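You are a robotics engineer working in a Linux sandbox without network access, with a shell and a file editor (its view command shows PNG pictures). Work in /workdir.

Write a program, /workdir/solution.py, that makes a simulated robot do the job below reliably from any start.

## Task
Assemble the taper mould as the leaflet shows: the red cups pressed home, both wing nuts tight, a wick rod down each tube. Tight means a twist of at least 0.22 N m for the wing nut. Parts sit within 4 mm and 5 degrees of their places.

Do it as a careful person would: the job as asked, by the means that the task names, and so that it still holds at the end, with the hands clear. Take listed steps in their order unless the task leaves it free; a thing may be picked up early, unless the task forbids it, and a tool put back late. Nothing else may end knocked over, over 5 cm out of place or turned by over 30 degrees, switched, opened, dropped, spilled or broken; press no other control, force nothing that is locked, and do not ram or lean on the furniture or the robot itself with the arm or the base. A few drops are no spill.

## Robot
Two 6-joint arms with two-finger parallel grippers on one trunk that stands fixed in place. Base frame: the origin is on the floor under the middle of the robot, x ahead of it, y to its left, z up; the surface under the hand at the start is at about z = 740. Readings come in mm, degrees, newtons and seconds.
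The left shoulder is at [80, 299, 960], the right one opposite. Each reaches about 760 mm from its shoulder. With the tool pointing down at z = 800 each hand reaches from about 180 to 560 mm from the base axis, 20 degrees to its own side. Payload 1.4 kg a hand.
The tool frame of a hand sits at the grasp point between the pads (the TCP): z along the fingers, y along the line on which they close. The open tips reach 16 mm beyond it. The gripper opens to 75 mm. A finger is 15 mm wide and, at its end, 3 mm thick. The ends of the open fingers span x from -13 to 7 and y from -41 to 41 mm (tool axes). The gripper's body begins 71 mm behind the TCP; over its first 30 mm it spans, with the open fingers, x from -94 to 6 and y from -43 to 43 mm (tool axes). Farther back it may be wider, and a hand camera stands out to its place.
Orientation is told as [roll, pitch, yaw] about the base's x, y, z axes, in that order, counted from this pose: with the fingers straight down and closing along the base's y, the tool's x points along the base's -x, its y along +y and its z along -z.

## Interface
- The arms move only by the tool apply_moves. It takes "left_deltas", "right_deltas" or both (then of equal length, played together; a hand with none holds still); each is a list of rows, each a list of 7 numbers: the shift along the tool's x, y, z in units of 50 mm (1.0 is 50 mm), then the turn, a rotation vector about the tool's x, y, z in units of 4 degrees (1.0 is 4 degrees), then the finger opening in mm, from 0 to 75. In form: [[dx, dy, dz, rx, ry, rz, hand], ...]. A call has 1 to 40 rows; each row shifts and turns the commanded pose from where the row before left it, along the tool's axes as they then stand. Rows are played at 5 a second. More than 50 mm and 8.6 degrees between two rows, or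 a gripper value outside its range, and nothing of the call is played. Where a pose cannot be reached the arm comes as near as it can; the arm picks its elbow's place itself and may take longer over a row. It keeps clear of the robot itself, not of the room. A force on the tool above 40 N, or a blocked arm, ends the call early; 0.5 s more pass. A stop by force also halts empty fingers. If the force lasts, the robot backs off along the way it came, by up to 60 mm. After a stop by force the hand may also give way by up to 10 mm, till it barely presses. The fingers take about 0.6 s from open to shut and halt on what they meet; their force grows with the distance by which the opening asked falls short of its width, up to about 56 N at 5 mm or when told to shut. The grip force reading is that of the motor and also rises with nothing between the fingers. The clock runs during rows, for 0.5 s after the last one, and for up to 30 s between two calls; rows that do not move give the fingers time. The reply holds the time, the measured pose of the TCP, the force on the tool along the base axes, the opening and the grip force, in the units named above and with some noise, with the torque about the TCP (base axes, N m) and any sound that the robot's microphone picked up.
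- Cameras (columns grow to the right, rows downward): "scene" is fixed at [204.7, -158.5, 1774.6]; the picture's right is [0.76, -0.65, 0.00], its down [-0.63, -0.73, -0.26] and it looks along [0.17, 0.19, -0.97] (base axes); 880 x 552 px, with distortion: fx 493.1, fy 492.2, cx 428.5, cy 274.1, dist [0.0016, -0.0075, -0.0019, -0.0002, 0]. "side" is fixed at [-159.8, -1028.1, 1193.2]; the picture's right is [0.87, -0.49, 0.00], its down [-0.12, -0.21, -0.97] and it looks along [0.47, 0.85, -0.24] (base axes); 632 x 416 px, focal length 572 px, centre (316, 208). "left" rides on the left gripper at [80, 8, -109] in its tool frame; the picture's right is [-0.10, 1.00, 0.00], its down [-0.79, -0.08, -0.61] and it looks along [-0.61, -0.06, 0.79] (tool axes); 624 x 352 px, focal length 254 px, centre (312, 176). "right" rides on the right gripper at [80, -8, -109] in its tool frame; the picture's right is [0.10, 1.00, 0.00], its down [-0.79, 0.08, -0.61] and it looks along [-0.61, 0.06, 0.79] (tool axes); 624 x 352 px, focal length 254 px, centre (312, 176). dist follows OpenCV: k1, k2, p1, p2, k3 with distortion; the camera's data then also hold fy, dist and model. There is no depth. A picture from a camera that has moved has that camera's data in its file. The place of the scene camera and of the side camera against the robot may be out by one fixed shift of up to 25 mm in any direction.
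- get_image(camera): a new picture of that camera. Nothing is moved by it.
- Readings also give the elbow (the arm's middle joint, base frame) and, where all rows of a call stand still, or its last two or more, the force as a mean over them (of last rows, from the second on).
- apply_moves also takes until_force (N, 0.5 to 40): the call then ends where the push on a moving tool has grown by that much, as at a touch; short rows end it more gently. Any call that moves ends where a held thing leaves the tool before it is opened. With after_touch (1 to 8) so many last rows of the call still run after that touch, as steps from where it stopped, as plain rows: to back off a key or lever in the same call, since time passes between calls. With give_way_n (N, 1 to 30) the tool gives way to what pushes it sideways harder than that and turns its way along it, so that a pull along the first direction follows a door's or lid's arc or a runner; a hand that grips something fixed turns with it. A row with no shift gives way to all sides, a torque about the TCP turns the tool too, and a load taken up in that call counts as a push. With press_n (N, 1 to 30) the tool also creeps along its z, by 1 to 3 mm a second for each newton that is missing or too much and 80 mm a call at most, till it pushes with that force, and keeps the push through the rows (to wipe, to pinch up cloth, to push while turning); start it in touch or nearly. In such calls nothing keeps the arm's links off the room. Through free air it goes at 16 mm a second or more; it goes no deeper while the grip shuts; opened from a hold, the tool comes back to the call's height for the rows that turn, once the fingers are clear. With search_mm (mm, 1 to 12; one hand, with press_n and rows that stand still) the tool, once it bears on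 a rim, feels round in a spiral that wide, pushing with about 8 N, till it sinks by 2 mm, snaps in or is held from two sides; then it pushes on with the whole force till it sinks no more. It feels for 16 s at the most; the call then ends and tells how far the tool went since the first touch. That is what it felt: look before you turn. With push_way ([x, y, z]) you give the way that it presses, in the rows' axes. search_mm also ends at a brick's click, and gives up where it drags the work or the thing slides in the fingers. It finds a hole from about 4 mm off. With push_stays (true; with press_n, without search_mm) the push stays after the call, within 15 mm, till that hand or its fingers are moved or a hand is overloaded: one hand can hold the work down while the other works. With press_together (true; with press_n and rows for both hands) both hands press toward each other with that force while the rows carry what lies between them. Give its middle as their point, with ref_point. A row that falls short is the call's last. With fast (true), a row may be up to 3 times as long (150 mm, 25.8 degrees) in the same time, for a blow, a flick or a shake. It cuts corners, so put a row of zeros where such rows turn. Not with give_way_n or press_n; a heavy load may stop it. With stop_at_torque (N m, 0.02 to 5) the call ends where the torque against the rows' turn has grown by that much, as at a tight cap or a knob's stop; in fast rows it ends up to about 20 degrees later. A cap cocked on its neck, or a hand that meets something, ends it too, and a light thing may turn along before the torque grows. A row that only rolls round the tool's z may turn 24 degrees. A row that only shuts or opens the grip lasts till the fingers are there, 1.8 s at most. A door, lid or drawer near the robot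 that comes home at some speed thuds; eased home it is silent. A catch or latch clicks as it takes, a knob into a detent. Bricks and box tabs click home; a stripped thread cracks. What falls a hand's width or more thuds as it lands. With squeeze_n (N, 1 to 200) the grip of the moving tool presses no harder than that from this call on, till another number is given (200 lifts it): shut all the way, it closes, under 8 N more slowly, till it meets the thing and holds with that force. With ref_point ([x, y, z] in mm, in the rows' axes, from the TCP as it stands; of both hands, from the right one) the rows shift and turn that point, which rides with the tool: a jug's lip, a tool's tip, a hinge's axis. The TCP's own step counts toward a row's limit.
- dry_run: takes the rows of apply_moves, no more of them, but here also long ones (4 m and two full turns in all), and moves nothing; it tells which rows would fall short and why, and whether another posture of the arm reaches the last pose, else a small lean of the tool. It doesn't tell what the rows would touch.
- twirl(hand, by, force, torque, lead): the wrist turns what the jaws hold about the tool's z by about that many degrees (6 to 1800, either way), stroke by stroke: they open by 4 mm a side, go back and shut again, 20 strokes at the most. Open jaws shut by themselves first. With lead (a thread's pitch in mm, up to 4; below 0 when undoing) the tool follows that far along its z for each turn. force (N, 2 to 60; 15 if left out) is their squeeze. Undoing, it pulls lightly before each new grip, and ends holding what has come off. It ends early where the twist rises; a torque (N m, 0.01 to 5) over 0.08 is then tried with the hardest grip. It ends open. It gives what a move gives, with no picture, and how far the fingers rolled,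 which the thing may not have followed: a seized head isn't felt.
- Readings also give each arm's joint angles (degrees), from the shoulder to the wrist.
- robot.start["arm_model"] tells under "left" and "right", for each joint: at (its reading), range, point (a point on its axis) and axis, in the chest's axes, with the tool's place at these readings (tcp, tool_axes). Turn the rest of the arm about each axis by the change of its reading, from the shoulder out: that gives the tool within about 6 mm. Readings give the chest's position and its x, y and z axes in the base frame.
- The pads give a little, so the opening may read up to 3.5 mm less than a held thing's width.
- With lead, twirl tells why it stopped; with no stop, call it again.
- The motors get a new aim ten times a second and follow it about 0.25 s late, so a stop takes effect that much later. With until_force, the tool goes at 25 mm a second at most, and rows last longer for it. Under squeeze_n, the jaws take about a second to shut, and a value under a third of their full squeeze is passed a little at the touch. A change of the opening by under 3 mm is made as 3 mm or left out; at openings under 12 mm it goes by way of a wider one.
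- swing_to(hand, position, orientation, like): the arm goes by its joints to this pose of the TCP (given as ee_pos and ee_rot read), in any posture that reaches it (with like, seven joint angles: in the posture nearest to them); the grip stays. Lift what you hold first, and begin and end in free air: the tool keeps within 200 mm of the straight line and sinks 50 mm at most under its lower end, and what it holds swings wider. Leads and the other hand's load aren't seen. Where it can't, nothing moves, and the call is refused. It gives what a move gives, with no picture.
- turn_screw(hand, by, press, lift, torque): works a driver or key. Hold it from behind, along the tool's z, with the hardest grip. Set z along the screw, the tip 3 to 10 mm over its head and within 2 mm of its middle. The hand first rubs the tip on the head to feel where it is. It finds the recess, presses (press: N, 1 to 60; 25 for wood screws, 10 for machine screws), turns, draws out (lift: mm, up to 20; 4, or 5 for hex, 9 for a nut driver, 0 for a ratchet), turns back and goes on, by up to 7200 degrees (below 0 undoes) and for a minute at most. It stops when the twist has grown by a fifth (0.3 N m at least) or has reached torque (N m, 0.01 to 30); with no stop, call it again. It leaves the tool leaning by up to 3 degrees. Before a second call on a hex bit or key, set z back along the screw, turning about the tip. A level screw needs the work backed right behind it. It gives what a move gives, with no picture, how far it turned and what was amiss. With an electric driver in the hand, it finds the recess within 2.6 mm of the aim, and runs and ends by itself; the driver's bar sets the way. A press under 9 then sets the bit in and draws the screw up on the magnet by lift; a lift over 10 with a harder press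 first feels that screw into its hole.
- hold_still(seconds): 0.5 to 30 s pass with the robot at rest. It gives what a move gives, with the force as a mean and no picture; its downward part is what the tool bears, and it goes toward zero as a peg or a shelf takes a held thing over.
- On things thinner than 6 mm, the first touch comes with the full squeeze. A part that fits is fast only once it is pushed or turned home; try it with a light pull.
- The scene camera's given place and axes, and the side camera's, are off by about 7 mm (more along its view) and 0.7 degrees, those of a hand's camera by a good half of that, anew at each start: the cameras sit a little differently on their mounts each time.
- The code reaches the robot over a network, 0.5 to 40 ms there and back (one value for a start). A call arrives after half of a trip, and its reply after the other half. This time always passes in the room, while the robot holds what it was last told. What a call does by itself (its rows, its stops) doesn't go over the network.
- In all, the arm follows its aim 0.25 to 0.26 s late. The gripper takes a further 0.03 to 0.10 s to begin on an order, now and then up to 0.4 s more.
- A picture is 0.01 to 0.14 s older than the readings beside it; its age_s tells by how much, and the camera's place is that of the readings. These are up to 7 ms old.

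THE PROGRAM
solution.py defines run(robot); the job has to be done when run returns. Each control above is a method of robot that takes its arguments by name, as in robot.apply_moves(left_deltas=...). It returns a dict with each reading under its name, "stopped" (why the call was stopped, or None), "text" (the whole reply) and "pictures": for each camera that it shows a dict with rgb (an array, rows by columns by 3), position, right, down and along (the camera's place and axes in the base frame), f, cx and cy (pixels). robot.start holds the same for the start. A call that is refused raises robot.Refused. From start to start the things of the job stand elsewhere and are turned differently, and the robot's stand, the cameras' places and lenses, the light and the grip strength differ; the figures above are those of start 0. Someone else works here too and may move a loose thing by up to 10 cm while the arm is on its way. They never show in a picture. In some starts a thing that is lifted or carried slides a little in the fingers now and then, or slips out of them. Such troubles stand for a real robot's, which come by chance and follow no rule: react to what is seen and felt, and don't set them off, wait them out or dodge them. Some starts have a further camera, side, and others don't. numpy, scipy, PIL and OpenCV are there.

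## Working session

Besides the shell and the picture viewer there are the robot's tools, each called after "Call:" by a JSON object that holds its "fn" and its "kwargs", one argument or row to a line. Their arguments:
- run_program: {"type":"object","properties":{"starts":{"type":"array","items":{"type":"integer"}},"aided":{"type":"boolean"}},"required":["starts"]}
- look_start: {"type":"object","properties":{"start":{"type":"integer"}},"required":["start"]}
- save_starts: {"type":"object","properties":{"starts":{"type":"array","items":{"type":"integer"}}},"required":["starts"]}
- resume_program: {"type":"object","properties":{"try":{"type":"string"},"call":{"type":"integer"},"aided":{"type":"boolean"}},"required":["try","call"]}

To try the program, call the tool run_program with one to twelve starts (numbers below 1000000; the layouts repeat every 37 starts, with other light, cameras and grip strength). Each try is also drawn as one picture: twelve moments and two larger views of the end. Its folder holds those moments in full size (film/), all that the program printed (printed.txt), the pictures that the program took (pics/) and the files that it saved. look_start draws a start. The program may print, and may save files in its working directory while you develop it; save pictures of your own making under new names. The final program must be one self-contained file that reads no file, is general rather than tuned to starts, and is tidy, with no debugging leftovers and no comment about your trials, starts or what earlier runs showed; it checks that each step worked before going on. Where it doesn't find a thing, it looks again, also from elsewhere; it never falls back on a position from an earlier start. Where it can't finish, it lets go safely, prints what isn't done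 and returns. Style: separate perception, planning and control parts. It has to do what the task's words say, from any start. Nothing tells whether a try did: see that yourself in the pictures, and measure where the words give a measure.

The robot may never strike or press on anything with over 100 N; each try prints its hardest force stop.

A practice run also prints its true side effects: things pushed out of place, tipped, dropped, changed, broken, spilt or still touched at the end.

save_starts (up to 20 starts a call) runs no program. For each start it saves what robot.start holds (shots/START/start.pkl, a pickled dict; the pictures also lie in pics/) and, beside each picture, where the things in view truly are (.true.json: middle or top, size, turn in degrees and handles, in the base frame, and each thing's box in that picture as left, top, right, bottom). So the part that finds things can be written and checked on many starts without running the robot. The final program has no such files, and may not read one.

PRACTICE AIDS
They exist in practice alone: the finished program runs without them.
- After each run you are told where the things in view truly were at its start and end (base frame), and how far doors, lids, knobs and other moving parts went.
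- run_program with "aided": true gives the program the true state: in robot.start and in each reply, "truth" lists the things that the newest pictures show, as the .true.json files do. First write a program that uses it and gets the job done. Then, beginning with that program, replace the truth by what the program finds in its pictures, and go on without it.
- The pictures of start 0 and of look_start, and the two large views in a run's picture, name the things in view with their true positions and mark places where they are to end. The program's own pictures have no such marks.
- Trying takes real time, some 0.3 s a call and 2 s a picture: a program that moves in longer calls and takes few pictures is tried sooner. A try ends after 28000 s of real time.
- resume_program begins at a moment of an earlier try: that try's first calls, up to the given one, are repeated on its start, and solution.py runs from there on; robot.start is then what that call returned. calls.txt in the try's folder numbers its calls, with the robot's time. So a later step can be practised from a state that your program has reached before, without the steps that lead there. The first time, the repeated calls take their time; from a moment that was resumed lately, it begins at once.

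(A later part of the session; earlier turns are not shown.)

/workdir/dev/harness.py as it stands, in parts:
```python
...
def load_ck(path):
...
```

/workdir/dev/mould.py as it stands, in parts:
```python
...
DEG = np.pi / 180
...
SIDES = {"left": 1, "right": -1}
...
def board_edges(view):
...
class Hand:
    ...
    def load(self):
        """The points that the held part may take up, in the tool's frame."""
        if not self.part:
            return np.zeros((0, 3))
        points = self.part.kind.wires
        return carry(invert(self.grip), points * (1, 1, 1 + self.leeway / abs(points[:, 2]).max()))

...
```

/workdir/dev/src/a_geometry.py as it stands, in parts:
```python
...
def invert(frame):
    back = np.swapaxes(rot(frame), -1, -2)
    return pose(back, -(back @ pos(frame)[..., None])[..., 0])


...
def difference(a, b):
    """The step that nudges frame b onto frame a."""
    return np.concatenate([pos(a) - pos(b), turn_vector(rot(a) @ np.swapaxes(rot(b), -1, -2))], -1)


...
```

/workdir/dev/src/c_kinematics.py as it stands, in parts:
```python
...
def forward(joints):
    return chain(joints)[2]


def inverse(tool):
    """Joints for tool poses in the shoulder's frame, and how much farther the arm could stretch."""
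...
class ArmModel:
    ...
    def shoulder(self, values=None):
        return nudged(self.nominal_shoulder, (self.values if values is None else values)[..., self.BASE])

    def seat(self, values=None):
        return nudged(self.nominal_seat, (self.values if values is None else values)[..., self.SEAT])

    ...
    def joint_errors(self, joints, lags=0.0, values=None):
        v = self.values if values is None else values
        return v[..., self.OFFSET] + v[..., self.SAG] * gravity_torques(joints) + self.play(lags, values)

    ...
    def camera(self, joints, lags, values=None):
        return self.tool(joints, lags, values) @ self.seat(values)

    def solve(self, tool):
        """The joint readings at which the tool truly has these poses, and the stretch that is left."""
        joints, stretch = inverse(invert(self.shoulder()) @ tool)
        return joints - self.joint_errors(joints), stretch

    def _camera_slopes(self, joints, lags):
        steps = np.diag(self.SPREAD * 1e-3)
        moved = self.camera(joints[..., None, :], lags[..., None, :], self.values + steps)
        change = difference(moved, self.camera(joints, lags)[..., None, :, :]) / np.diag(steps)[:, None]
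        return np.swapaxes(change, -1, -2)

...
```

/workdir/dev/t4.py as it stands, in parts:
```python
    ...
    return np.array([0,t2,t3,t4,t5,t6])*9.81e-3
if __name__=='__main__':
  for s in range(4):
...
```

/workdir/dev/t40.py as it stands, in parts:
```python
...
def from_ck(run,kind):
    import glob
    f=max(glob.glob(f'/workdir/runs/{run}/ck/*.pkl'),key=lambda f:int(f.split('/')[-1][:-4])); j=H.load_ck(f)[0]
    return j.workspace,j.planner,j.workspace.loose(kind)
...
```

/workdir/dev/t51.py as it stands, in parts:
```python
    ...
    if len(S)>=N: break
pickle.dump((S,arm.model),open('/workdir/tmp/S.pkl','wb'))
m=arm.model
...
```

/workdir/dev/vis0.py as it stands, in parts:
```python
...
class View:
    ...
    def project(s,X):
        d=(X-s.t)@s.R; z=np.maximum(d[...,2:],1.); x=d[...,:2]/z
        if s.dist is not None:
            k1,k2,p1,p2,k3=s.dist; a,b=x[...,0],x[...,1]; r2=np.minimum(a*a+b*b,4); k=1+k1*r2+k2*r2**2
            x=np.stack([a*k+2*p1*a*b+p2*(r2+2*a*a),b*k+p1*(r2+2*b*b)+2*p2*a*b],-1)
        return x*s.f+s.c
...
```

```bash
cd /workdir/dev; ls ../runs/030_start123/ck | sort -n | head -5 | tr '\n' ' '; python3 t47.py 030_start123 right 20 12 2>&1 | cut -c1-230
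```

```text
20.pkl 35.pkl 45.pkl 64.pkl 75.pkl 266 266
23 029_right.png True 290 335 7 d [-2.   0.6 -2.8  4.7 12.9  1.5] q [-12  38 -45  -3   0  -1] lag [ 0.3  0.4 -0.1  9.9 -0.3  0.8]
     z [ 1.2 -0.3 -0.9  0.3  0.9  0.1  0.1  1.5  0.9  1.4  0.6  0.3  0.   0.6  0.2  0.   0.  -0.   0.   0.  -0.   0.  -0.   0.  -0.  -0.6  0.2  0.5  0.5 -0.3]
25 032_right.png True 304 402 47 d [-5.1 -2.4  1.5  1.3  1.8  0.1] q [-10  32 -41  -1  -2  83] lag [ 0.4 -1.2  0.9  1.7 -0.4  0.5]
     z [ 1.1 -0.5 -0.4  0.6  0.9  0.1  0.1  1.6  0.7  1.9  0.8  0.3  0.   0.9  0.2  0.   0.1  0.   0.   0.3 -0.2  0.  -0.   0.   0.1 -0.5  0.3  0.6  0.2 -0. ]
27 035_right.png True 100 139 6 d [-1.1  1.   1.6 -0.4 -0.4  0.1] q [-22  28 -31 -12  -3 -75] lag [-0.2 -0.9  0.4 -0.5 -0.2 -0.4]
     z [ 1.  -0.5 -0.3 -0.3  1.1  0.2  0.3  1.8  0.6  1.8  0.8  0.2  0.   1.   0.1  0.   0.   0.   0.   0.3 -0.2  0.  -0.  -0.1  0.  -0.5  0.2  0.5  0.5 -0.2]
29 037_right.png True 368 435 24 d [ 2.1 -5.6  8.2 -0.2  0.  -0.1] q [ 18  28 -33 -15  -2  -1] lag [ 0.4 -0.8  0.3 -0.5  0.3  0.7]
     z [ 1.5 -0.7 -0.9  3.   0.5  0.5  0.7  0.8  0.7  2.2  0.1  0.1  0.   1.3  0.   0.4  0.  -0.   0.1  1.  -0.7 -0.2 -0.3  0.2 -0.  -0.6  0.2  0.4  0.5 -0.3]
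31 040_right.png True 353 368 13 d [ 3.2 -0.1 -0.1 -0.1  0.3  0.1] q [ 23  23 -20 -28  -4  54] lag [ 0.4 -1.   0.6 -0.6 -0.2  0.6]
     z [ 1.6 -0.5 -0.9  2.   0.5  0.2  0.3  0.7  0.7  2.3  0.4  0.3  0.   0.8  0.1  0.2  0.  -0.   0.1  0.4 -0.3 -0.1 -0.   0.1  0.  -0.6  0.3  0.4  0.4 -0.2]
33 042_right.png True 331 385 9 d [ 1.2  0.2  0.3 -0.1 -0.1  0.3] q [ 23  12  -1 -46   0 -46] lag [-0.2 -0.8  0.6 -0.8  0.4 -0.4]
     z [ 1.5 -0.4 -0.8  1.1  0.6  0.1  0.1  1.   0.1  2.3  0.5  0.4  0.   1.  -0.1 -0.1  0.   0.  -0.   0.3 -0.2 -0.  -0.1 -0.4 -0.  -0.6  0.2  0.4  0.5 -0.3]
35 045_right.png True 347 382 25 d [-2.   1.   4.1 -0.1 -0.3 -0.1] q [  5  32 -30 -12  -2 -11] lag [-0.4  0.7 -0.5  0.4 -0.6  0.5]
     z [ 1.6 -0.4 -1.2  0.8  0.7  0.1  0.1  0.2  0.3  2.5  0.6  0.3  0.   0.3  0.1 -0.4  0.   0.  -0.1 -0.7  0.6  0.1  0.1 -0.1  0.  -0.6  0.3  0.4  0.4 -0.3]
37 048_right.png True 237 283 12 d [ 1.6 -2.2  1.   0.1  0.3 -0. ] q [ 35  37 -23 -24  -2  -8] lag [ 0.4  0.8  0.2 -0.2  0.2  0.5]
     z [ 1.8 -0.4 -1.1  0.6  1.   0.   0.  -0.5  1.2  2.4  0.6  0.4  0.   0.2  0.1 -0.8  0.   0.  -0.3 -0.4  0.3 -0.   0.2 -0.1  0.  -0.6  0.3  0.4  0.4 -0.3]
39 050_right.png True 180 226 8 d [ 1.  -0.8  0.9  0.1  0.1 -0. ] q [ 36  41 -17 -34  -2  -8] lag [ 0.3  0.8  0.3 -0.1 -0.4 -0. ]
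     z [ 1.8 -0.3 -1.1  0.5  1.  -0.  -0.  -0.6  1.5  2.4  0.7  0.4  0.   0.   0.3 -0.8  0.   0.  -0.3 -0.3  0.  -0.1  0.3  0.   0.  -0.6  0.3  0.4  0.4 -0.3]
44 057_right.png True 134 190 6 d [ 1.2 -0.1  0.   0.1  0.  -0. ] q [ 36  44 -16 -38  -2  -8] lag [ 0.2  0.2 -0.1 -0.  -0.1 -0. ]
     z [ 1.8 -0.3 -1.2  0.4  1.1 -0.  -0.  -0.8  1.3  2.4  0.7  0.4  0.  -0.1  0.4 -0.8  0.   0.  -0.3 -0.3  0.6 -0.1  0.2  0.1  0.  -0.6  0.3  0.4  0.4 -0.3]
47 060_right.png True 219 268 0 d [-4.6 -2.1  0.1 -0.  -0.1  0.1] q [ 21  55 -43 -21  -2  -7] lag [-0.3  0.6 -0.3 -0.  -0.4 -0.6]
     z [ 1.6 -0.2 -0.8  0.4  0.8 -0.1 -0.2  0.   1.2  2.3  0.7  0.5  0.  -0.4  0.5 -0.8  0.  -0.  -0.4 -0.6 -0.1 -0.2  0.3 -0.2  0.  -0.6  0.3  0.4  0.3 -0.3]
52 067_right.png True 215 256 0 d [-3.4 -2.2  0.   0.   0.1  0. ] q [ 21  55 -43 -22  -2  -7] lag [-0.2 -0.4 -0.7  0.3  0.  -0. ]
     z [ 1.5 -0.1 -0.3  0.4  0.5 -0.2 -0.4  0.9  1.3  2.2  0.7  0.6  0.  -0.8  0.7 -1.1  0.  -0.  -0.6 -1.2 -0.7  0.6  0.4 -0.3  0.  -0.6  0.3  0.4  0.3 -0.2]
[array([-0.1, -2.4,  0.9,  0.2,  0.2, -0.2]), array([-0. , -2.5,  0.9,  0.2,  0.2, -0.2]), array([ 0. , -2.5,  0.9,  0.2,  0.2, -0.2]), array([-0.1, -2.6,  1. ,  0.1,  0.2, -0.2]), array([-0.1, -2.4,  0.9,  0.2,  0.3, -0.1]), arra
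```

View /workdir/tmp/a.png

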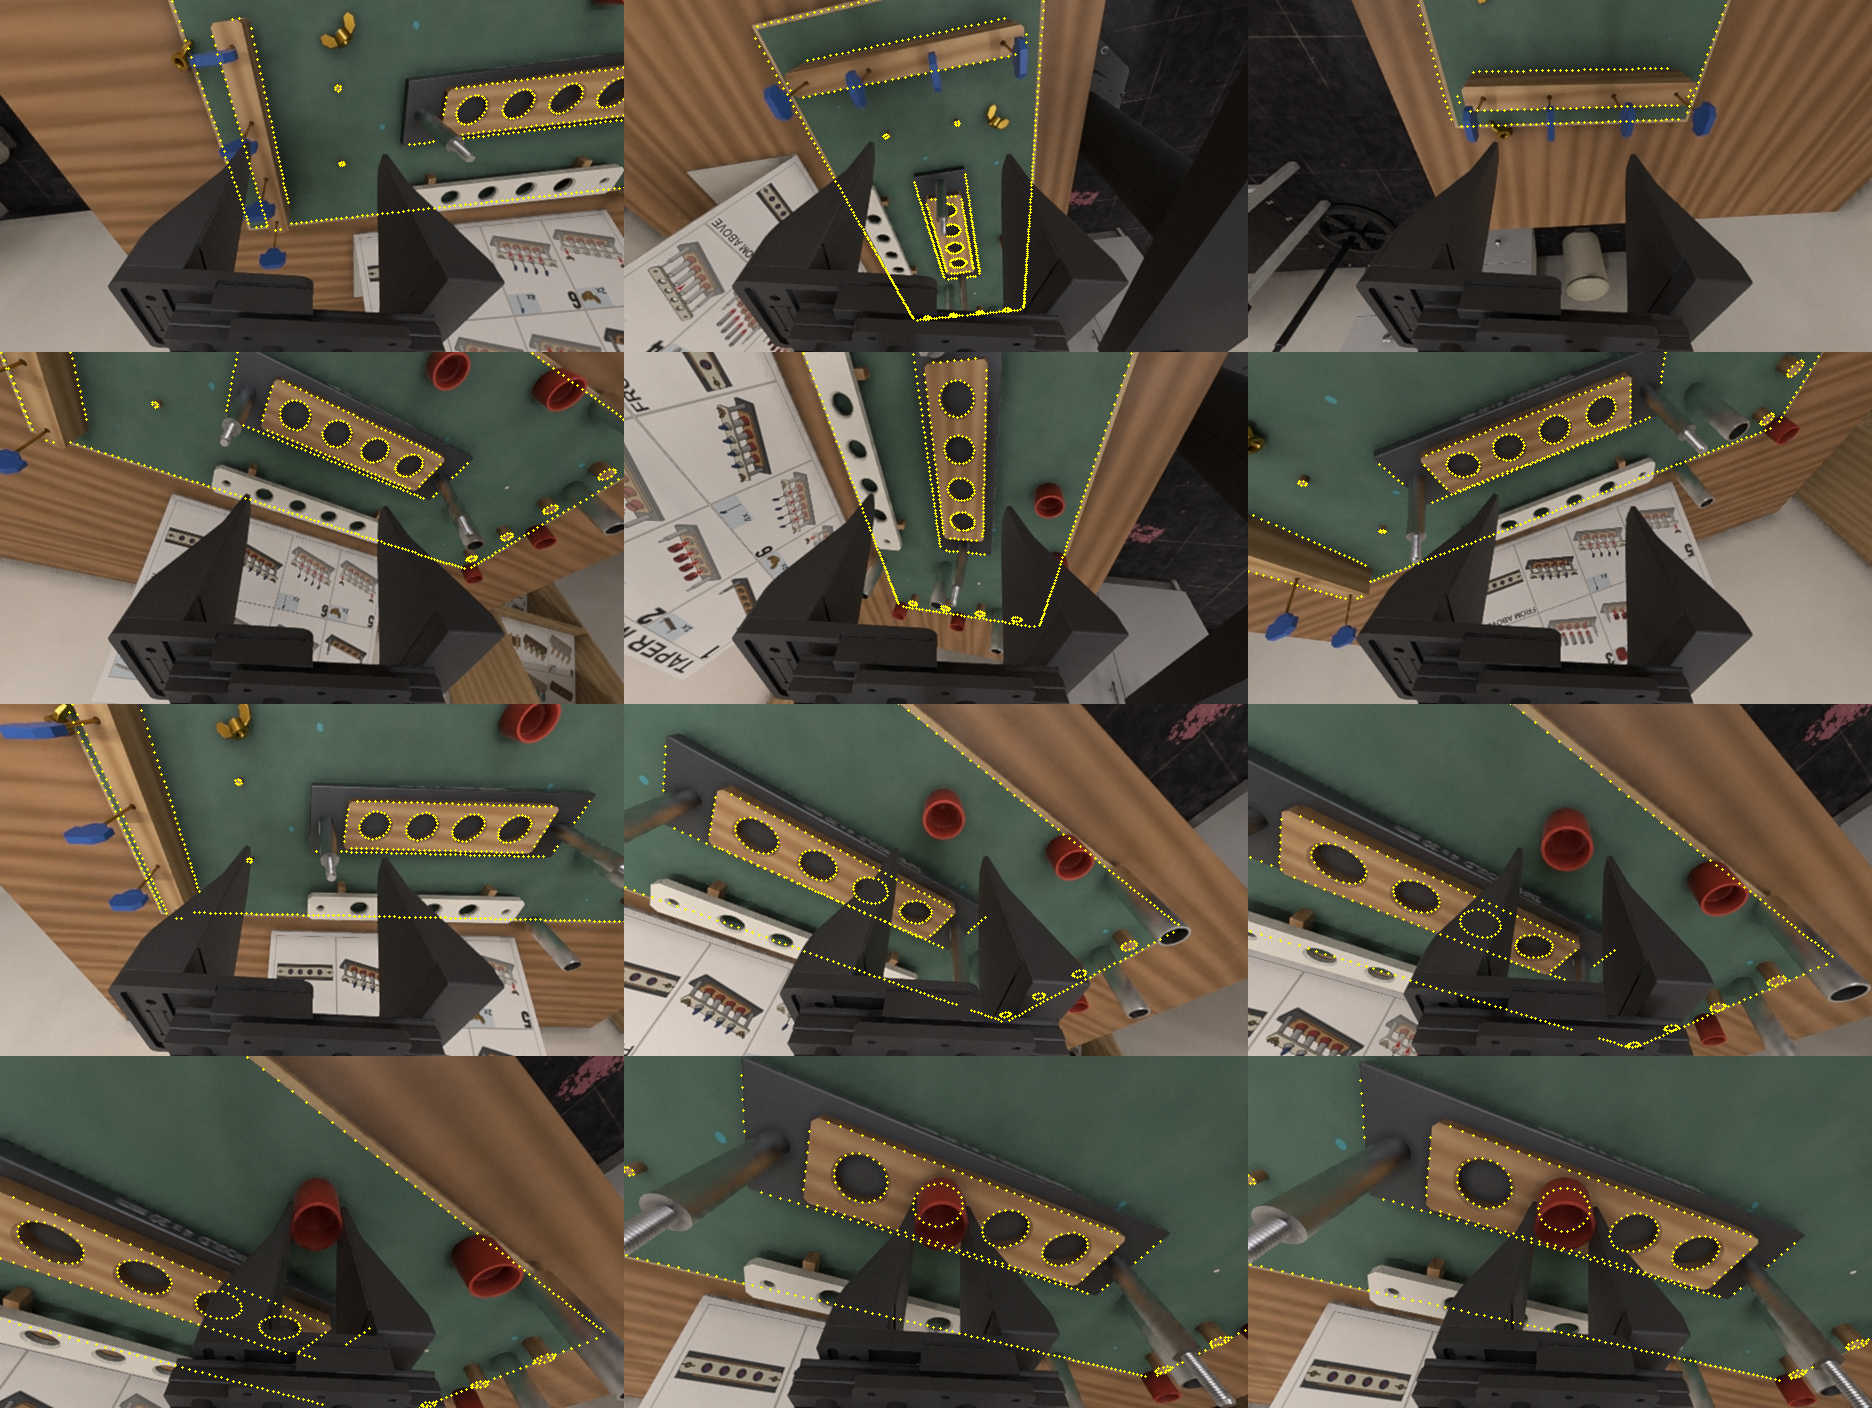

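```bash
cd /workdir/dev; cat > t63.py <<'EOF'
"""offline model residuals: t63.py RUN side ck"""
import sys,glob
from harness import *
from scipy.optimize import least_squares
def sightings(run,side,upto=10**6):
    S={}
    for f in sorted(glob.glob(f'/workdir/runs/{run}/ck/*.pkl'),key=lambda f:int(f.split('/')[-1][:-4]))[3::4]:
        if int(f.split('/')[-1][:-4])>upto: break
        job,c,base=load_ck(f); m=job.hands[side].arm.model
        for s in m.sightings: S.setdefault(s[0].tobytes(),s)
    return m,list(S.values())
if __name__=='__main__':
    run,side=sys.argv[1:3]; m,S=sightings(run,side,int(sys.argv[3]))
    pickle.dump((m,S),open('/workdir/tmp/S.pkl','wb'))
    J,L,C,W=map(np.array,zip(*S)); R=np.linalg.cholesky(W+1e-9*np.eye(6)).swapaxes(1,2)
    def res(z):
        v=m.EXPECTED+z*m.SPREAD
        return np.r_[(R@difference(C,m.camera(J,L,v))[...,None]).ravel(),z,(v[m.SEAT]-m.values[m.SEAT])/m.SPREAD[m.SEAT]*20]
    r=least_squares(res,(m.values-m.EXPECTED)/m.SPREAD,loss='soft_l1',f_scale=2)
    print(r.x.reshape(5,6)); v=m.EXPECTED+r.x*m.SPREAD; print(v.reshape(5,6)[1:4]/DEG*10)
    for j,l,c in zip(J,L,C):
        e=difference(c,m.camera(j,l,v)); sl=m._camera_slopes(j,l)[:,m.OFFSET]
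        print((j/DEG).round().astype(int),'lag',l/DEG,'e',e/[1,1,1,DEG,DEG,DEG],'dq',(np.linalg.solve(sl,e)/DEG).round(2).tolist())
EOF
python3 t63.py 030_start123 right 250
```

```text
[[ 1.5 -0.1 -0.3 -0.1  0.6 -0.2]
 [-0.3  0.4  0.8  2.2  0.8  0.6]
 [-0.  -0.6  4.8 -4.   0.1  0. ]
 [-0.9 -1.8 -0.4  0.2  0.6  0. ]
 [ 0.1 -0.7  0.3  0.6  0.2  0. ]]
[[-4.4  4.   7.7 87.4 24.8 22.8]
 [-0.   0.2  2.2 -6.1  6.9  0.6]
 [-1.9 -0.8 -0.3 -0.1 -0.3 -0.4]]
[-12  38 -45  -3   0  -1] lag [ 0.3  0.4 -0.1  9.9 -0.3  0.8] e [-4.3  4.5 -9.8  0.3  2.9 -0.1] dq [0.45, -0.03, 3.78, -0.84, -0.36, -0.57]
[-10  32 -41  -1  -2  83] lag [ 0.4 -1.2  0.9  1.7 -0.4  0.5] e [  1.4  -1.2 -10.2   0.4  -0.1  -0. ] dq [-0.19, 0.14, 1.92, -2.08, 0.4, 0.17]
[-22  28 -31 -12  -3 -75] lag [-0.2 -0.9  0.4 -0.5 -0.2 -0.4] e [ 2.9 -2.4 -6.9  0.  -0.4  0. ] dq [-0.19, 0.62, 0.66, -1.67, 0.18, 0.2]
[ 18  28 -33 -15  -2  -1] lag [ 0.4 -0.8  0.3 -0.5  0.3  0.7] e [-0.5  0.4 -1.1  0.   0.1 -0.1] dq [0.06, -0.08, 0.39, -0.25, 0.0, -0.12]
[ 23  23 -20 -28  -4  54] lag [ 0.4 -1.   0.6 -0.6 -0.2  0.6] e [ 0.4  0.1 -0.7  0.   0.2 -0.1] dq [-0.03, 0.23, -0.19, 0.11, 0.06, -0.08]
[ 23  12  -1 -46   0 -46] lag [-0.2 -0.8  0.6 -0.8  0.4 -0.4] e [ 3.2  0.9  1.3  0.2  0.3 -0. ] dq [-0.14, 0.78, -1.14, 0.58, 0.28, -0.03]
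[  5  32 -30 -12  -2 -11] lag [-0.4  0.7 -0.5  0.4 -0.6  0.5] e [ 2.7  1.2  0.3 -0.2 -0.1 -0. ] dq [0.16, 0.64, -1.11, 0.4, -0.15, -0.17]
[ 35  37 -23 -24  -2  -8] lag [ 0.4  0.8  0.2 -0.2  0.2  0.5] e [ 1.7 -0.   0.3 -0.   0.   0. ] dq [-0.13, 0.32, -0.6, 0.31, -0.0, 0.15]
[ 36  41 -17 -34  -2  -8] lag [ 0.3  0.8  0.3 -0.1 -0.4 -0. ] e [ 2.6  0.4  0.6  0.   0.  -0. ] dq [-0.17, 0.44, -0.91, 0.49, 0.04, 0.14]
[ 36  44 -16 -38  -2  -8] lag [ 0.2  0.2 -0.1 -0.  -0.1 -0. ] e [ 3.5  1.1  0.2  0.1  0.1 -0. ] dq [-0.17, 0.66, -1.26, 0.61, 0.11, 0.15]
[ 21  55 -43 -21  -2  -7] lag [-0.3  0.6 -0.3 -0.  -0.4 -0.6] e [-1.  -0.3  0.6 -0.  -0.1  0. ] dq [0.02, -0.42, 0.59, -0.27, -0.05, -0.01]
[ 21  55 -43 -22  -2  -7] lag [-0.2 -0.4 -0.7  0.3  0.  -0. ] e [-1.5 -1.1  0.1  0.1  0.  -0. ] dq [-0.07, -0.52, 0.95, -0.45, 0.05, 0.06]
[ 21  55 -45 -21  -2  -8] lag [-0.1 -0.  -0.   0.1  0.   0.2] e [-1.6 -0.6  0.  -0.  -0.   0. ] dq [0.01, -0.51, 0.95, -0.45, -0.03, 0.04]
[ 21  57 -44 -24  -2  -8] lag [-0.2  0.1  0.3  0.4  0.1  0.1] e [-1.7 -1.6  0.4  0.   0.  -0.1] dq [-0.13, -0.64, 1.14, -0.47, 0.02, 0.07]
[ 21  55 -48 -18  -2  -8] lag [ 0.2 -1.3  0.1 -0.   0.1 -0. ] e [-1.9 -1.2 -0.6  0.   0.1 -0. ] dq [-0.06, -0.63, 1.35, -0.68, 0.05, 0.06]
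[ 49  52 -50 -14  -2 -23] lag [ 0.4 -0.8  0.7 -0.1 -0.  -0.5] e [ 3.3  2.4  2.4  0.3 -0.4 -0. ] dq [-0.09, 0.88, -2.4, 1.05, -0.13, 0.07]
[ 49  54 -42 -23  -2 -23] lag [ 0.2  0.3  1.5 -0.8  0.3 -0.3] e [ 0.6  0.9 -0.7 -0.1 -0.1  0. ] dq [0.04, 0.37, -0.53, 0.19, -0.14, -0.03]
[ 49  56 -40 -27  -1 -23] lag [ 0.1 -0.1  0.2 -0.2  0.1  0. ] e [ 1.2  0.1 -0.3  0.1 -0.1 -0.1] dq [-0.11, 0.15, -0.29, 0.02, -0.01, 0.05]
[ 15  51 -38 -23  -2  -2] lag [-0.4  0.8  0.6 -0.3 -0.4  0.3] e [-0.7 -0.2  0.6 -0.   0.   0. ] dq [-0.0, -0.23, 0.3, -0.06, -0.02, 0.0]
[ 15  52 -38 -24  -3  -2] lag [-0.1  0.1  0.  -0.1  0.   0. ] e [-0.4  0.1  0.  -0.1 -0.   0. ] dq [0.03, -0.12, 0.21, -0.1, -0.06, -0.02]
[ 15  53 -36 -26  -2  -2] lag [-0.2  0.3 -0.  -0.6  0.   0. ] e [ 0.3 -0.   0.5 -0.1 -0.1  0. ] dq [-0.0, 0.0, -0.15, 0.09, -0.07, 0.01]
[ 15  51 -38 -22  -2  -2] lag [ 0.1 -0.5 -1.2  0.7  0.  -0. ] e [ 0.1  0.6  0.   0.  -0.1  0.1] dq [0.09, -0.01, -0.03, -0.05, -0.0, -0.0]
[ 29  55 -46 -19  -2 -90] lag [-0.4  2.1 -2.7  1.1 -0.6  0. ] e [ 1.  -0.4  0.3 -0.1 -0.2 -0.1] dq [-0.08, 0.01, -0.18, 0.04, -0.14, -0.02]
[ 48  51 -48 -14  -2  -4] lag [ 0.3  0.7 -0.8  0.6  0.2 -0.3] e [-0.3 -0.7  0.3  0.   0.1 -0. ] dq [-0.05, -0.19, 0.3, -0.07, 0.07, 0.01]
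[ 48  53 -40 -23  -2  -4] lag [ 0.1  1.1  0.2 -0.3 -0.5  0. ] e [-0.4  0.4 -0.1 -0.   0.   0. ] dq [0.07, 0.04, -0.02, 0.02, 0.03, -0.04]
[ 48  55 -38 -28  -2  -4] lag [ 0.1  0.4  0.2 -0.2 -0.2 -0. ] e [ 0.4  0.3 -0.1 -0.1 -0.   0. ] dq [-0.0, 0.16, -0.25, 0.14, -0.05, 0.02]
[ 47  52 -49 -14  -2   4] lag [ 0.3  0.7 -0.7 -0.1 -0.5  0.5] e [-1.2 -1.2  0.  -0.   0.1 -0. ] dq [-0.01, -0.44, 0.85, -0.29, 0.08, -0.01]
[ 47  54 -42 -23  -2   4] lag [ 0.2  0.9  0.1  0.2 -0.5  0.5] e [ 0.1 -0.8  0.5 -0.1  0.1 -0. ] dq [-0.07, -0.07, 0.09, 0.12, -0.03, 0.07]
[ 47  55 -39 -28  -2   4] lag [ 0.1  0.3 -0.1 -0.2 -0.2  0.1] e [ 0.7 -0.3 -0.1 -0.1  0.   0. ] dq [-0.07, 0.15, -0.21, 0.16, -0.04, 0.08]
[ 28  57 -49 -18  -2 -90] lag [-0.2 -0.3  0.7 -0.4 -0.3 -0.3] e [-0.6 -0.9  0.3  0.   0.2  0. ] dq [-0.07, -0.19, 0.36, -0.01, 0.11, 0.09]
[ 28  56 -48 -19  -3 -90] lag [-0.2  0.3  0.2 -0.3  0.   0.1] e [-0.9 -0.9 -0.2 -0.   0.1  0. ] dq [-0.05, -0.3, 0.63, -0.27, 0.0, 0.07]
[ 28  57 -47 -20  -2 -90] lag [-0.1 -0.1 -0.8  0.3  0.1  0.2] e [-0.4 -0.7 -0.   0.1 -0.1  0. ] dq [-0.05, -0.23, 0.46, -0.33, 0.06, 0.09]
[ 28  57 -47 -22  -3 -90] lag [-0.1  0.   0.  -0.   0.1  0.1] e [-0.6 -0.8 -0.   0.  -0.   0. ] dq [-0.06, -0.24, 0.49, -0.27, 0.04, 0.1]
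[ 28  57 -51 -16  -2 -90] lag [ 0.1 -1.9  2.  -1.3 -0.3 -0.1] e [-0.9 -1.  -0.  -0.   0.  -0. ] dq [-0.05, -0.39, 0.74, -0.3, -0.01, 0.04]
```

```bash
cd /workdir/dev; cat > t64.py <<'EOF'
import sys
from harness import *
from scipy.optimize import least_squares
from t63 import sightings
def fit(m,S,extra,show=False):
    J,L,C,W=map(np.array,zip(*S)); R=np.linalg.cholesky(W+1e-9*np.eye(6)).swapaxes(1,2)
    J0=J.mean(0)
    def cam(z):
        v=m.EXPECTED+z[:30]*m.SPREAD; x=z[30:]; q=J+m.joint_errors(J,L,v); old=(mould.UPPER_ARM,mould.FOREARM,mould.WRIST_LINK,mould.SHOULDER_OFFSET)
        if extra=='gain': q=q+(J-J0)*x[:6]*0.03
        if extra=='quad': q=q+(J-J0)*x[:6]*0.03+(J-J0)**2*x[6:12]*0.03
        if extra=='len': mould.UPPER_ARM,mould.FOREARM,mould.WRIST_LINK,mould.SHOULDER_OFFSET=np.array(old)+4*x[:4]
        if extra=='lag': q=q+np.clip(L,-3*DEG,3*DEG)*x[:6]*0.3
        if extra=='sin2': q=q+(np.sin(2*J)*x[:6]+np.cos(2*J)*x[6:12])*DEG
        r=m.shoulder(v)@forward(q)@m.seat(v); mould.UPPER_ARM,mould.FOREARM,mould.WRIST_LINK,mould.SHOULDER_OFFSET=old
        return r
    def res(z):
        v=m.EXPECTED+z[:30]*m.SPREAD
        return np.r_[(R@difference(C,cam(z))[...,None]).ravel(),z,(v[m.SEAT]-m.values[m.SEAT])/m.SPREAD[m.SEAT]*20]
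    r=least_squares(res,np.r_[(m.values-m.EXPECTED)/m.SPREAD,np.zeros(12)],loss='soft_l1',f_scale=2)
    e=difference(C,cam(r.x))
    print(f'{extra:6s} cost {r.cost:.0f} rms',np.sqrt((e[:,:3]**2).mean(0)).round(2).tolist(),'x',r.x[30:],'off',(m.EXPECTED+r.x[:30]*m.SPREAD)[6:12]/DEG)
    if show: print(r.x[:30].reshape(5,6)); print(e/[1,1,1,DEG,DEG,DEG])
if __name__=='__main__':
    for a in sys.argv[1:]:
        run,side,n=a.split(':'); m,S=sightings(run,side,int(n)); print(a,len(S))
        for extra in ('none','gain','quad','len','lag','sin2'): fit(m,S,extra)
EOF
python3 t64.py 030_start123:right:250 030_start141:right:400 030_start134:left:380
```

```text
030_start123:right:250 34
none   cost 386 rms [1.72, 1.22, 2.77] x [0. 0. 0. 0. 0. 0. 0. 0. 0. 0. 0. 0.] off [-0.4  0.4  0.8  8.7  2.5  2.3]
gain   cost 291 rms [1.25, 1.14, 2.01] x [-0.1 -0.6 -1.2 -1.   0.2 -0.   0.   0.   0.   0.   0.   0. ] off [-0.5  0.6  1.3  9.4  2.4  2.4]
quad   cost 280 rms [1.28, 1.14, 2.02] x [-0.1 -0.6 -1.2 -0.9  0.3 -0.   0.1 -0.2  0.5 -1.2  0.1 -0. ] off [-0.6  0.8  1.2  9.3  2.4  2.5]
len    cost 275 rms [1.13, 1.28, 2.31] x [-2.2 -1.5 -1.7  1.3  0.   0.   0.   0.   0.   0.   0.   0. ] off [-0.6  1.1 -0.8  9.7  2.4  2.5]
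lag    cost 374 rms [1.77, 1.19, 2.65] x [-0.1 -0.3 -0.1 -0.5  0.4 -0.4  0.   0.   0.   0.   0.   0. ] off [-0.5  0.4  0.8  8.9  2.5  2.3]
sin2   cost 281 rms [1.26, 1.13, 1.98] x [-0.2  0.2  0.  -1.5  0.2 -0.   0.   0.6 -1.1  0.4  0.1  0. ] off [-0.5  0.6  1.6  8.   2.3  2.4]
030_start141:right:400 54
none   cost 67 rms [0.26, 0.35, 0.25] x [0. 0. 0. 0. 0. 0. 0. 0. 0. 0. 0. 0.] off [ 0.1  0.1  0.4  1.3 -0.8  2.1]
gain   cost 64 rms [0.26, 0.35, 0.23] x [ 0.  -0.  -0.  -0.1 -0.4  0.   0.   0.   0.   0.   0.   0. ] off [ 0.1  0.1  0.4  1.3 -0.8  2.1]
quad   cost 63 rms [0.26, 0.34, 0.23] x [-0.  -0.  -0.1 -0.1 -0.4  0.  -0.  -0.   0.  -0.   0.  -0. ] off [ 0.1  0.1  0.4  1.4 -0.8  2.1]
len    cost 66 rms [0.26, 0.35, 0.24] x [-0.1 -0.1  0.   0.1  0.   0.   0.   0.   0.   0.   0.   0. ] off [ 0.1  0.1  0.4  1.3 -0.8  2.1]
lag    cost 65 rms [0.27, 0.35, 0.23] x [-0.  -0.1 -0.1 -0.  -0.2 -0.1  0.   0.   0.   0.   0.   0. ] off [ 0.1  0.1  0.3  1.3 -0.8  2.1]
sin2   cost 63 rms [0.25, 0.34, 0.24] x [ 0.   0.  -0.  -0.  -0.4  0.   0.   0.  -0.  -0.  -0.1 -0. ] off [ 0.1  0.   0.4  1.4 -0.7  2.1]
030_start134:left:380 41
none   cost 49 rms [0.32, 0.31, 0.23] x [0. 0. 0. 0. 0. 0. 0. 0. 0. 0. 0. 0.] off [-0.4 -0.5  0.5 -1.9  0.8  1.6]
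gain   cost 46 rms [0.33, 0.3, 0.24] x [-0.  -0.1  0.   0.  -0.  -0.   0.   0.   0.   0.   0.   0. ] off [-0.4 -0.5  0.5 -2.   0.8  1.6]
quad   cost 41 rms [0.29, 0.32, 0.21] x [-0.1 -0.   0.   0.  -0.1 -0.   0.2 -0.2  0.1 -0.   0.3 -0. ] off [-0.4 -0.3  0.3 -1.9  0.7  1.6]
len    cost 48 rms [0.3, 0.32, 0.19] x [ 0.2 -0.1 -0.1 -0.1  0.   0.   0.   0.   0.   0.   0.   0. ] off [-0.4 -0.2  0.4 -1.9  0.8  1.6]
lag    cost 48 rms [0.32, 0.31, 0.23] x [-0.1 -0.1  0.   0.  -0.1 -0.3  0.   0.   0.   0.   0.   0. ] off [-0.4 -0.5  0.5 -1.9  0.8  1.6]
sin2   cost 41 rms [0.27, 0.31, 0.22] x [ 0.1  0.1  0.1 -0.  -0.1 -0.  -0.1 -0.   0.   0.1 -0.2 -0. ] off [-0.3 -0.4  0.4 -2.   1.   1.6]
```

```bash
cd /workdir/runs; for r in 030_start123 030_start141 030_start134; do for c in left right; do python3 -c "
import json; p=json.load(open('$r/pics/000_$c.json')); print('$r',{k:v for k,v in p.items() if k not in('right','down','along','position')})"; done; done; head -30 030_start123/calls.txt | cut -c1-200; cd ../dev; python3 - <<'EOF'
from harness import *
import glob
for run in sorted(glob.glob('/workdir/runs/0[23]*')):
    cks=sorted(glob.glob(run+'/ck/*.pkl'),key=lambda f:int(f.split('/')[-1][:-4]))
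    if len(cks)<12 or run<'/workdir/runs/028': continue
    try: job,c,b=load_ck(cks[11])
    except Exception as e: print(run,e); continue
    print(run[-12:],*[ (h.arm.model.values[6:12]/DEG) for h in job.hands.values()],*[(h.arm.model.values[:3]) for h in job.hands.values()])
EOF
```

```text
030_start123 {'f': 254.5, 'cx': 312.0, 'cy': 176.0, 'age_s': 0.024}
030_start123 {'f': 254.5, 'cx': 312.0, 'cy': 176.0, 'age_s': 0.034}
030_start141 {'f': 254.5, 'cx': 312.0, 'cy': 176.0, 'age_s': 0.029}
030_start141 {'f': 254.5, 'cx': 312.0, 'cy': 176.0, 'age_s': 0.029}
030_start134 {'f': 254.5, 'cx': 312.0, 'cy': 176.0, 'age_s': 0.041}
030_start134 {'f': 254.5, 'cx': 312.0, 'cy': 176.0, 'age_s': 0.03}
1 0.1 s get_image
2 1.3 s swing_to
3 2.0 s swing_to
4 5.8 s apply_moves
5 8.5 s apply_moves
6 8.6 s get_image
7 14.3 s apply_moves
8 14.3 s get_image
9 18.7 s apply_moves
10 18.7 s get_image
11 25.1 s apply_moves
12 25.1 s get_image
13 29.4 s apply_moves
14 29.5 s get_image
15 33.2 s apply_moves
16 33.2 s get_image
17 37.6 s apply_moves
18 37.6 s get_image
19 40.2 s apply_moves
20 40.2 s get_image
21 45.5 s apply_moves
22 48.5 s apply_moves
23 48.5 s get_image
24 53.6 s apply_moves
25 53.6 s get_image
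26 61.6 s apply_moves
27 61.6 s get_image
28 66.4 s apply_moves
29 66.4 s get_image
30 70.0 s apply_moves
028_start126 [ 0.5  0.3 -0.3 -3.3 -1.7  2. ] [ 0.3  0.8  0.7 -2.3 -0.3  4.4] [-7.2  1.8 -1.4] [5.7 1.6 1.4]
028_start129 [ 0.9  0.3  0.   3.8 -2.4  1.9] [ 0.6  0.5 -0.1  1.8 -0.9 -1.7] [  9.3 -28.7  -4.3] [  7.3 -34.4  -1.8]
028_start130 [ 0.1 -0.1 -0.2  0.4  0.6 -0.2] [ 0.3  0.1  0.3 -2.1 -0.7 -0.6] [-18.9  -3.8  -3.6] [-24.6  -2.6  -0.2]
028_start137 [-0.1  0.7 -0.3  0.7  1.8  3. ] [ 0.7 -0.   0.2  2.2 -1.5  0.8] [ -3.  -26.4  -1.6] [  8.5 -26.5  -3. ]
028_start139 [-0.5  0.2 -0.7 -1.6  0.9  0.5] [-0.4  0.7  0.3 -2.5  0.3  1.5] [-18.2   4.3  -3.2] [-20.5   5.9   0.9]
030_start123 [-0.2 -0.   0.4  1.6  0.3 -2.6] [-0.6  0.8  1.6  8.4  2.2  2.3] [-1.2 -0.5 -3.9] [26.1 -1.8 -1.3]
030_start124 [ 0.4  0.1  0.1 -1.7  0.8  0.6] [0.2 0.4 0.1 0.4 1.7 1.7] [-28.5  11.1  -0.2] [-12.   10.8  -0. ]
030_start128 [ 0.   0.5  0.2  1.7 -1.  -2.9] [-0.3  0.1  0.2 -2.4  0.8  3.9] [-3.8 19.7 -2.6] [-23.7  21.3  -0.1]
030_start129 [ 0.9  0.3 -0.1  3.9 -2.4  1.9] [ 0.7  0.1 -0.   1.8 -1.  -1.7] [  9.4 -28.9  -4.9] [  8.4 -35.1  -2.4]
030_start134 [-0.4 -0.1  0.4 -1.9  0.7  1.7] [-0.1  0.3  0.3 -0.9 -0.8  2.6] [  6.6 -11.7  -0.2] [ 5.5 -9.3 -1.6]
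030_start135 [ 0.4 -0.2  0.3  0.1 -0.4  0.4] [ 0.1  0.3 -0.1 -1.1  1.7  0.5] [22.8  3.4 -0.9] [21.   1.2 -2.5]
030_start139 [-0.4  0.  -0.4 -1.8  0.9  0.5] [-0.4  0.4  0.5 -2.5  0.4  1.6] [-17.9   4.3  -3. ] [-19.7   5.9   0.5]
030_start140 [-0.3  0.1  0.6  1.2  0.5 -2.7] [-0.4  0.3 -0.  -2.9 -0.1 -3.7] [ 19.  -16.7  -3.7] [ -5.3 -14.9  -0. ]
030_start141 [ 0.2  0.  -0.3  0.8 -1.5  2.7] [ 0.1  0.1  0.4  1.3 -0.7  2.1] [ 0.3 13.2 -4.9] [ 4.8 11.6 -2. ]
030_start142 [ 0.6  0.4  0.  -2.3 -2.3 -2. ] [ 0.8  0.4  0.4  0.3 -3.5 -0.4] [-30.1 -13.9  -0.1] [-14.2 -10.4  -1.3]
030_start143 [ 0.6  0.7 -0.3  2.6 -0.8  3.1] [ 0.3  0.7  0.   3.4 -0.4 -0.5] [13.1 15.7 -3.9] [21.4 13.6 -2.3]
030_start147 [-0.1  0.4  0.2  1.4 -1.9  2.3] [-0.1  0.2  0.1 -2.1 -2.3  0.2] [-8.1  8.5 -1. ] [-29.9   9.1  -0.8]
```

```bash
cd /workdir/dev; cat > t65.py <<'EOF'
import sys
from harness import *
from scipy.optimize import least_squares
m,S=pickle.load(open('/workdir/tmp/S.pkl','rb'))
np.set_printoptions(precision=2)
for lo,hi in ((0,34),(3,34),(10,34)):
  J,L,C,W=map(np.array,zip(*S[lo:hi])); R=np.linalg.cholesky(W+1e-9*np.eye(6)).swapaxes(1,2)
  for weak,seat in ((1,20),(0.05,20),(1,0),(0.05,0)):
    def res(z):
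        v=m.EXPECTED+z*m.SPREAD
        return np.r_[(R@difference(C,m.camera(J,L,v))[...,None]).ravel(),z*weak,(v[m.SEAT]-m.values[m.SEAT])/m.SPREAD[m.SEAT]*seat]
    r=least_squares(res,(m.values-m.EXPECTED)/m.SPREAD,loss='soft_l1',f_scale=2); v=m.EXPECTED+r.x*m.SPREAD
    e=difference(C,m.camera(J,L,v)); print(lo,hi,weak,seat,'cost',round(r.cost),np.sqrt((e[:,:3]**2).mean(0)))
    if weak<1 and lo<5: print(r.x.reshape(5,6))
EOF
python3 t65.py; cat src/a_geometry.py | sed -n 60,127p
```

```text
0 34 1 20 cost 386 [1.72 1.22 2.77]
0 34 0.05 20 cost 352 [1.59 1.19 2.79]
[[ 1.46 -0.15 -0.29 -0.14  0.53 -0.24]
 [-0.29  0.73 -2.29  2.27  0.84  0.58]
 [-0.   -0.9  18.46 -8.3   2.41 -0.28]
 [-1.49 -1.74 -0.49 -0.69  0.84  0.02]
 [ 0.06 -0.71  0.29  0.58  0.25  0.02]]
0 34 1 0 cost 364 [1.67 1.23 2.75]
0 34 0.05 0 cost 334 [1.61 1.19 2.77]
[[ 1.51 -0.15  0.67 -0.13  0.66 -0.2 ]
 [-0.27 -0.38 -1.94  2.28  0.82  0.57]
 [ 0.    0.24 17.53 -4.43  6.45  2.76]
 [-1.03 -1.19 -0.48 -0.6   1.   -0.05]
 [ 0.05 -0.76  2.98  0.55  0.33  0.12]]
3 34 1 20 cost 223 [1.37 0.8  0.63]
3 34 0.05 20 cost 180 [1.23 0.83 0.69]
[[ 1.33 -0.14 -0.46 -0.13  0.35 -0.27]
 [-0.39  1.48 -3.49  2.45  0.86  0.63]
 [ 0.   -1.44 19.12 -9.17  0.69 -7.56]
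 [-2.94 -2.24  0.18 -0.42  1.11 -0.1 ]
 [ 0.05 -0.63  0.29  0.58  0.23  0.01]]
3 34 1 0 cost 204 [1.39 0.83 0.64]
3 34 0.05 0 cost 171 [1.28 0.81 0.64]
[[ 1.39 -0.13  0.2  -0.13  0.45 -0.23]
 [-0.38  0.5  -2.83  2.44  0.84  0.62]
 [ 0.   -0.5  17.52 -6.14 -0.23 -4.13]
 [-2.27 -1.89  0.18 -0.25  0.98 -0.11]
 [ 0.03 -0.69  2.19  0.52  0.22  0.1 ]]
10 34 1 20 cost 121 [1.   0.77 0.56]
10 34 0.05 20 cost 109 [0.98 0.78 0.56]
10 34 1 0 cost 117 [1.   0.81 0.55]
10 34 0.05 0 cost 101 [0.99 0.76 0.57]
    return frame[..., :3, :3]


def pos(frame):
    return frame[..., :3, 3]


def axis_of(frame):
    return frame[..., :3, 2]


def yaw_of(frame):
    return np.arctan2(frame[..., 1, 0], frame[..., 0, 0])


def invert(frame):
    back = np.swapaxes(rot(frame), -1, -2)
    return pose(back, -(back @ pos(frame)[..., None])[..., 0])


def carry(frame, points):
    """Points given in a frame, told in the frame's parent."""
    points = np.asarray(points, float)
    if points.ndim == 1:
        return rot(frame) @ points + pos(frame)
    return points @ np.swapaxes(rot(frame), -1, -2) + pos(frame)[..., None, :]


def shifted(frame, shift):
    return pose(rot(frame), pos(frame) + shift)


def nudged(frame, step):
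    """A frame shifted by step[:3] and turned about its own origin by step[3:], along the parent's axes."""
    return pose(turn(step[..., 3:]) @ rot(frame), pos(frame) + step[..., :3])


def difference(a, b):
    """The step that nudges frame b onto frame a."""
    return np.concatenate([pos(a) - pos(b), turn_vector(rot(a) @ np.swapaxes(rot(b), -1, -2))], -1)


def blend(a, b, share):
    return nudged(a, np.asarray(share, float)[..., None] * difference(b, a))


def swing(a, b):
    """The shortest rotation that takes direction a to direction b."""
    normal = np.cross(unit(a), unit(b))
    if norm(normal) < 1e-9:
        normal = np.cross(a, EX if abs(unit(a)[0]) < 0.9 else EY)
    return turn(unit(normal) * angle_between(a, b))


def heading(angle):
    angle = np.asarray(angle, float)
    return np.stack([np.cos(angle), np.sin(angle), np.zeros_like(angle)], -1)


def grid(*axes):
    """All combinations of the values, as one flat array for each axis."""
    return [a.ravel() for a in np.meshgrid(*axes, indexing="ij")]


def corners(low, high):
    return np.stack(grid(*zip(low, high)), 1).astype(float)
```

```bash
cd /workdir/dev; cat > t66.py <<'EOF'
import sys,json
from harness import *
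run='030_start123'; R=f'/workdir/runs/{run}'
job,c,base=load_ck(f'{R}/ck/45.pkl')
ims=[]
for side in SIDES:
    p=json.load(open(f'{R}/pics/000_{side}.json')); p['rgb']=cv2.imread(f'{R}/pics/000_{side}.png')[...,::-1].copy()
    m=job.hands[side].arm.model
    view=View(p,invert(job.board)); tool=invert(m.nominal_shoulder)@view.camera@invert(m.nominal_seat); q=inverse(tool)[0]
    view.camera=m.camera(q,np.zeros(6)); start=view.camera
    im=view.rgb[...,::-1].copy()
    for u in view.project(board_edges(view)[:,0]): cv2.circle(im,tuple(np.clip(u,-99,999).astype(int).tolist()),1,(0,255,255),-1)
    ims.append(im); print(side,q/DEG)
cv2.imwrite('/workdir/tmp/a.png',np.hstack(ims))
rec=pickle.load(open(f'{R}/rec.pkl','rb'))
for r in rec[:22]: print(r[0],round(r[1]),r[2][0],'q',(r[4]/DEG).round(1),'lag',((r[3]-r[4])/DEG).round(1),'F',r[6],'M',r[7].round(2).tolist())
EOF
python3 t66.py
```

```text
left [-29.1  12.  -14.6   2.3  -0.5  28.9]
right [-33.1   5.3  -6.7   1.3  -0.3  33.3]
4 6 l q [ 65.2 -10.    0.1  -0.2   0.6  -0.2] lag [ 0.  -0.7  0.5 -0.2 -0.2 -0.2] F [0.9 1.3 1.3] M [0.03, 0.0, 0.02]
5 8 r q [-64.9 -10.1   0.2  -0.2   0.8   0.3] lag [-0.3 -0.6  0.4 -0.2 -0.4 -0.7] F [ 1.2 -0.3  0.7] M [0.06, 0.02, 0.03]
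7 14 l q [-22.8  45.8 -58.6   9.7  -0.7   0. ] lag [-0.2  1.4 -1.6  0.6 -0.1 -0.1] F [-1.8  0.3  0. ] M [-0.02, -0.03, 0.0]
9 19 l q [-21.1  40.9 -50.1   7.7  -0.3 -81.8] lag [ 0.2 -0.6 -0.3  0.2  0.4 -0.5] F [ 2.  -0.9  1. ] M [0.0, 0.01, -0.03]
11 25 l q [ -9.8  36.4 -40.4  -2.5  -1.   76.6] lag [ 0.3 -0.8  0.1 -0.1 -0.3  0.5] F [ 1.3 -0.5  0.4] M [0.01, 0.0, -0.01]
13 29 l q [-41.4  54.2 -68.7   2.4  -0.5   2.7] lag [-0.2  0.6 -0.   0.1  0.2 -0.5] F [-2.3  2.6 -0.9] M [-0.03, -0.02, 0.03]
15 33 l q [-44.3  54.9 -66.4  -4.6   0.3 -53.3] lag [-0.1  0.4 -0.9  0.4  0.3 -0.6] F [-2.8  2.4 -1. ] M [-0.03, -0.01, -0.01]
17 38 l q [-43.7  56.  -68.5 -14.9  -2.4  49.4] lag [ 0.2  0.2 -0.  -0.2 -0.4  0.5] F [ 0.3 -0.9 -0.5] M [0.01, -0.01, 0.0]
19 40 l q [-32.7  56.5 -66.1   8.4  -0.7  11.8] lag [ 0.3  1.  -1.1  0.7  0.4 -0.4] F [ 0.2  1.6 -0.7] M [-0.04, -0.05, 0.02]
21 46 l q [64.9 -9.8 -0.2 -0.1  0.7 -0.1] lag [ 0.4 -0.9  0.8 -0.3 -0.2 -0.3] F [0.2 0.  1.1] M [0.0, 0.01, 0.0]
22 48 r q [-12.   38.2 -44.9  -2.5  -0.3  -1.3] lag [ 0.3  0.4 -0.1  9.9 -0.3  0.8] F [-3.7 -0.7 -1.6] M [-0.1, -0.33, 0.01]
24 54 r q [-10.4  31.9 -40.6  -0.8  -2.2  82.6] lag [ 0.4 -1.2  0.9  1.7 -0.4  0.5] F [-1.2  0.  -0.4] M [-0.02, -0.08, -0.01]
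26 62 r q [-21.9  27.7 -31.2 -11.7  -2.6 -75.4] lag [-0.2 -0.9  0.4 -0.5 -0.2 -0.4] F [-0.4 -0.8 -0.7] M [0.01, 0.0, 0.02]
28 66 r q [ 17.9  27.6 -33.2 -15.4  -2.1  -1.1] lag [ 0.4 -0.8  0.3 -0.5  0.3  0.7] F [ 0.9  0.  -0.6] M [-0.01, 0.0, -0.07]
30 70 r q [ 23.2  22.8 -19.5 -27.9  -3.5  54.1] lag [ 0.4 -1.   0.6 -0.6 -0.2  0.6] F [0.6 0.1 0.6] M [0.01, 0.0, -0.04]
32 74 r q [ 22.5  12.1  -1.3 -45.7   0.3 -46.1] lag [-0.2 -0.8  0.6 -0.8  0.4 -0.4] F [ 0.   0.8 -0.4] M [-0.01, -0.02, 0.01]
34 77 r q [  4.8  32.1 -30.3 -12.3  -2.1 -10.7] lag [-0.4  0.7 -0.5  0.4 -0.6  0.5] F [-1.3  1.1 -0.1] M [0.02, -0.01, -0.05]
36 82 r q [ 35.2  37.3 -23.2 -24.3  -1.7  -7.7] lag [ 0.4  0.8  0.2 -0.2  0.2  0.5] F [ 0.6 -0.2  1.3] M [-0.04, 0.02, 0.03]
38 84 r q [ 35.7  40.6 -17.5 -33.9  -2.   -7.8] lag [ 0.3  0.8  0.3 -0.1 -0.4 -0. ] F [-0.4  0.2 -0.1] M [0.03, 0.01, 0.01]
40 86 r q [ 35.8  41.4 -16.6 -35.7  -1.5  -7.8] lag [ 0.2  0.4 -0.2  0.1  0.1  0. ] F [-1.1 -1.4  0.5] M [0.01, -0.01, -0.03]
41 89 r q [ 35.7  41.7 -16.6 -35.8  -1.7  -7.9] lag [ 0.2  0.3 -0.3  0.3 -0.   0.1] F [ 1.1 -0.6  0.3] M [-0.01, 0.03, 0.0]
42 92 r q [ 35.8  43.7 -15.9 -38.4  -1.5  -7.8] lag [ 0.2  0.2  0.   0.1 -0.1 -0. ] F [-0.4  0.3  1. ] M [0.0, -0.02, 0.01]
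```

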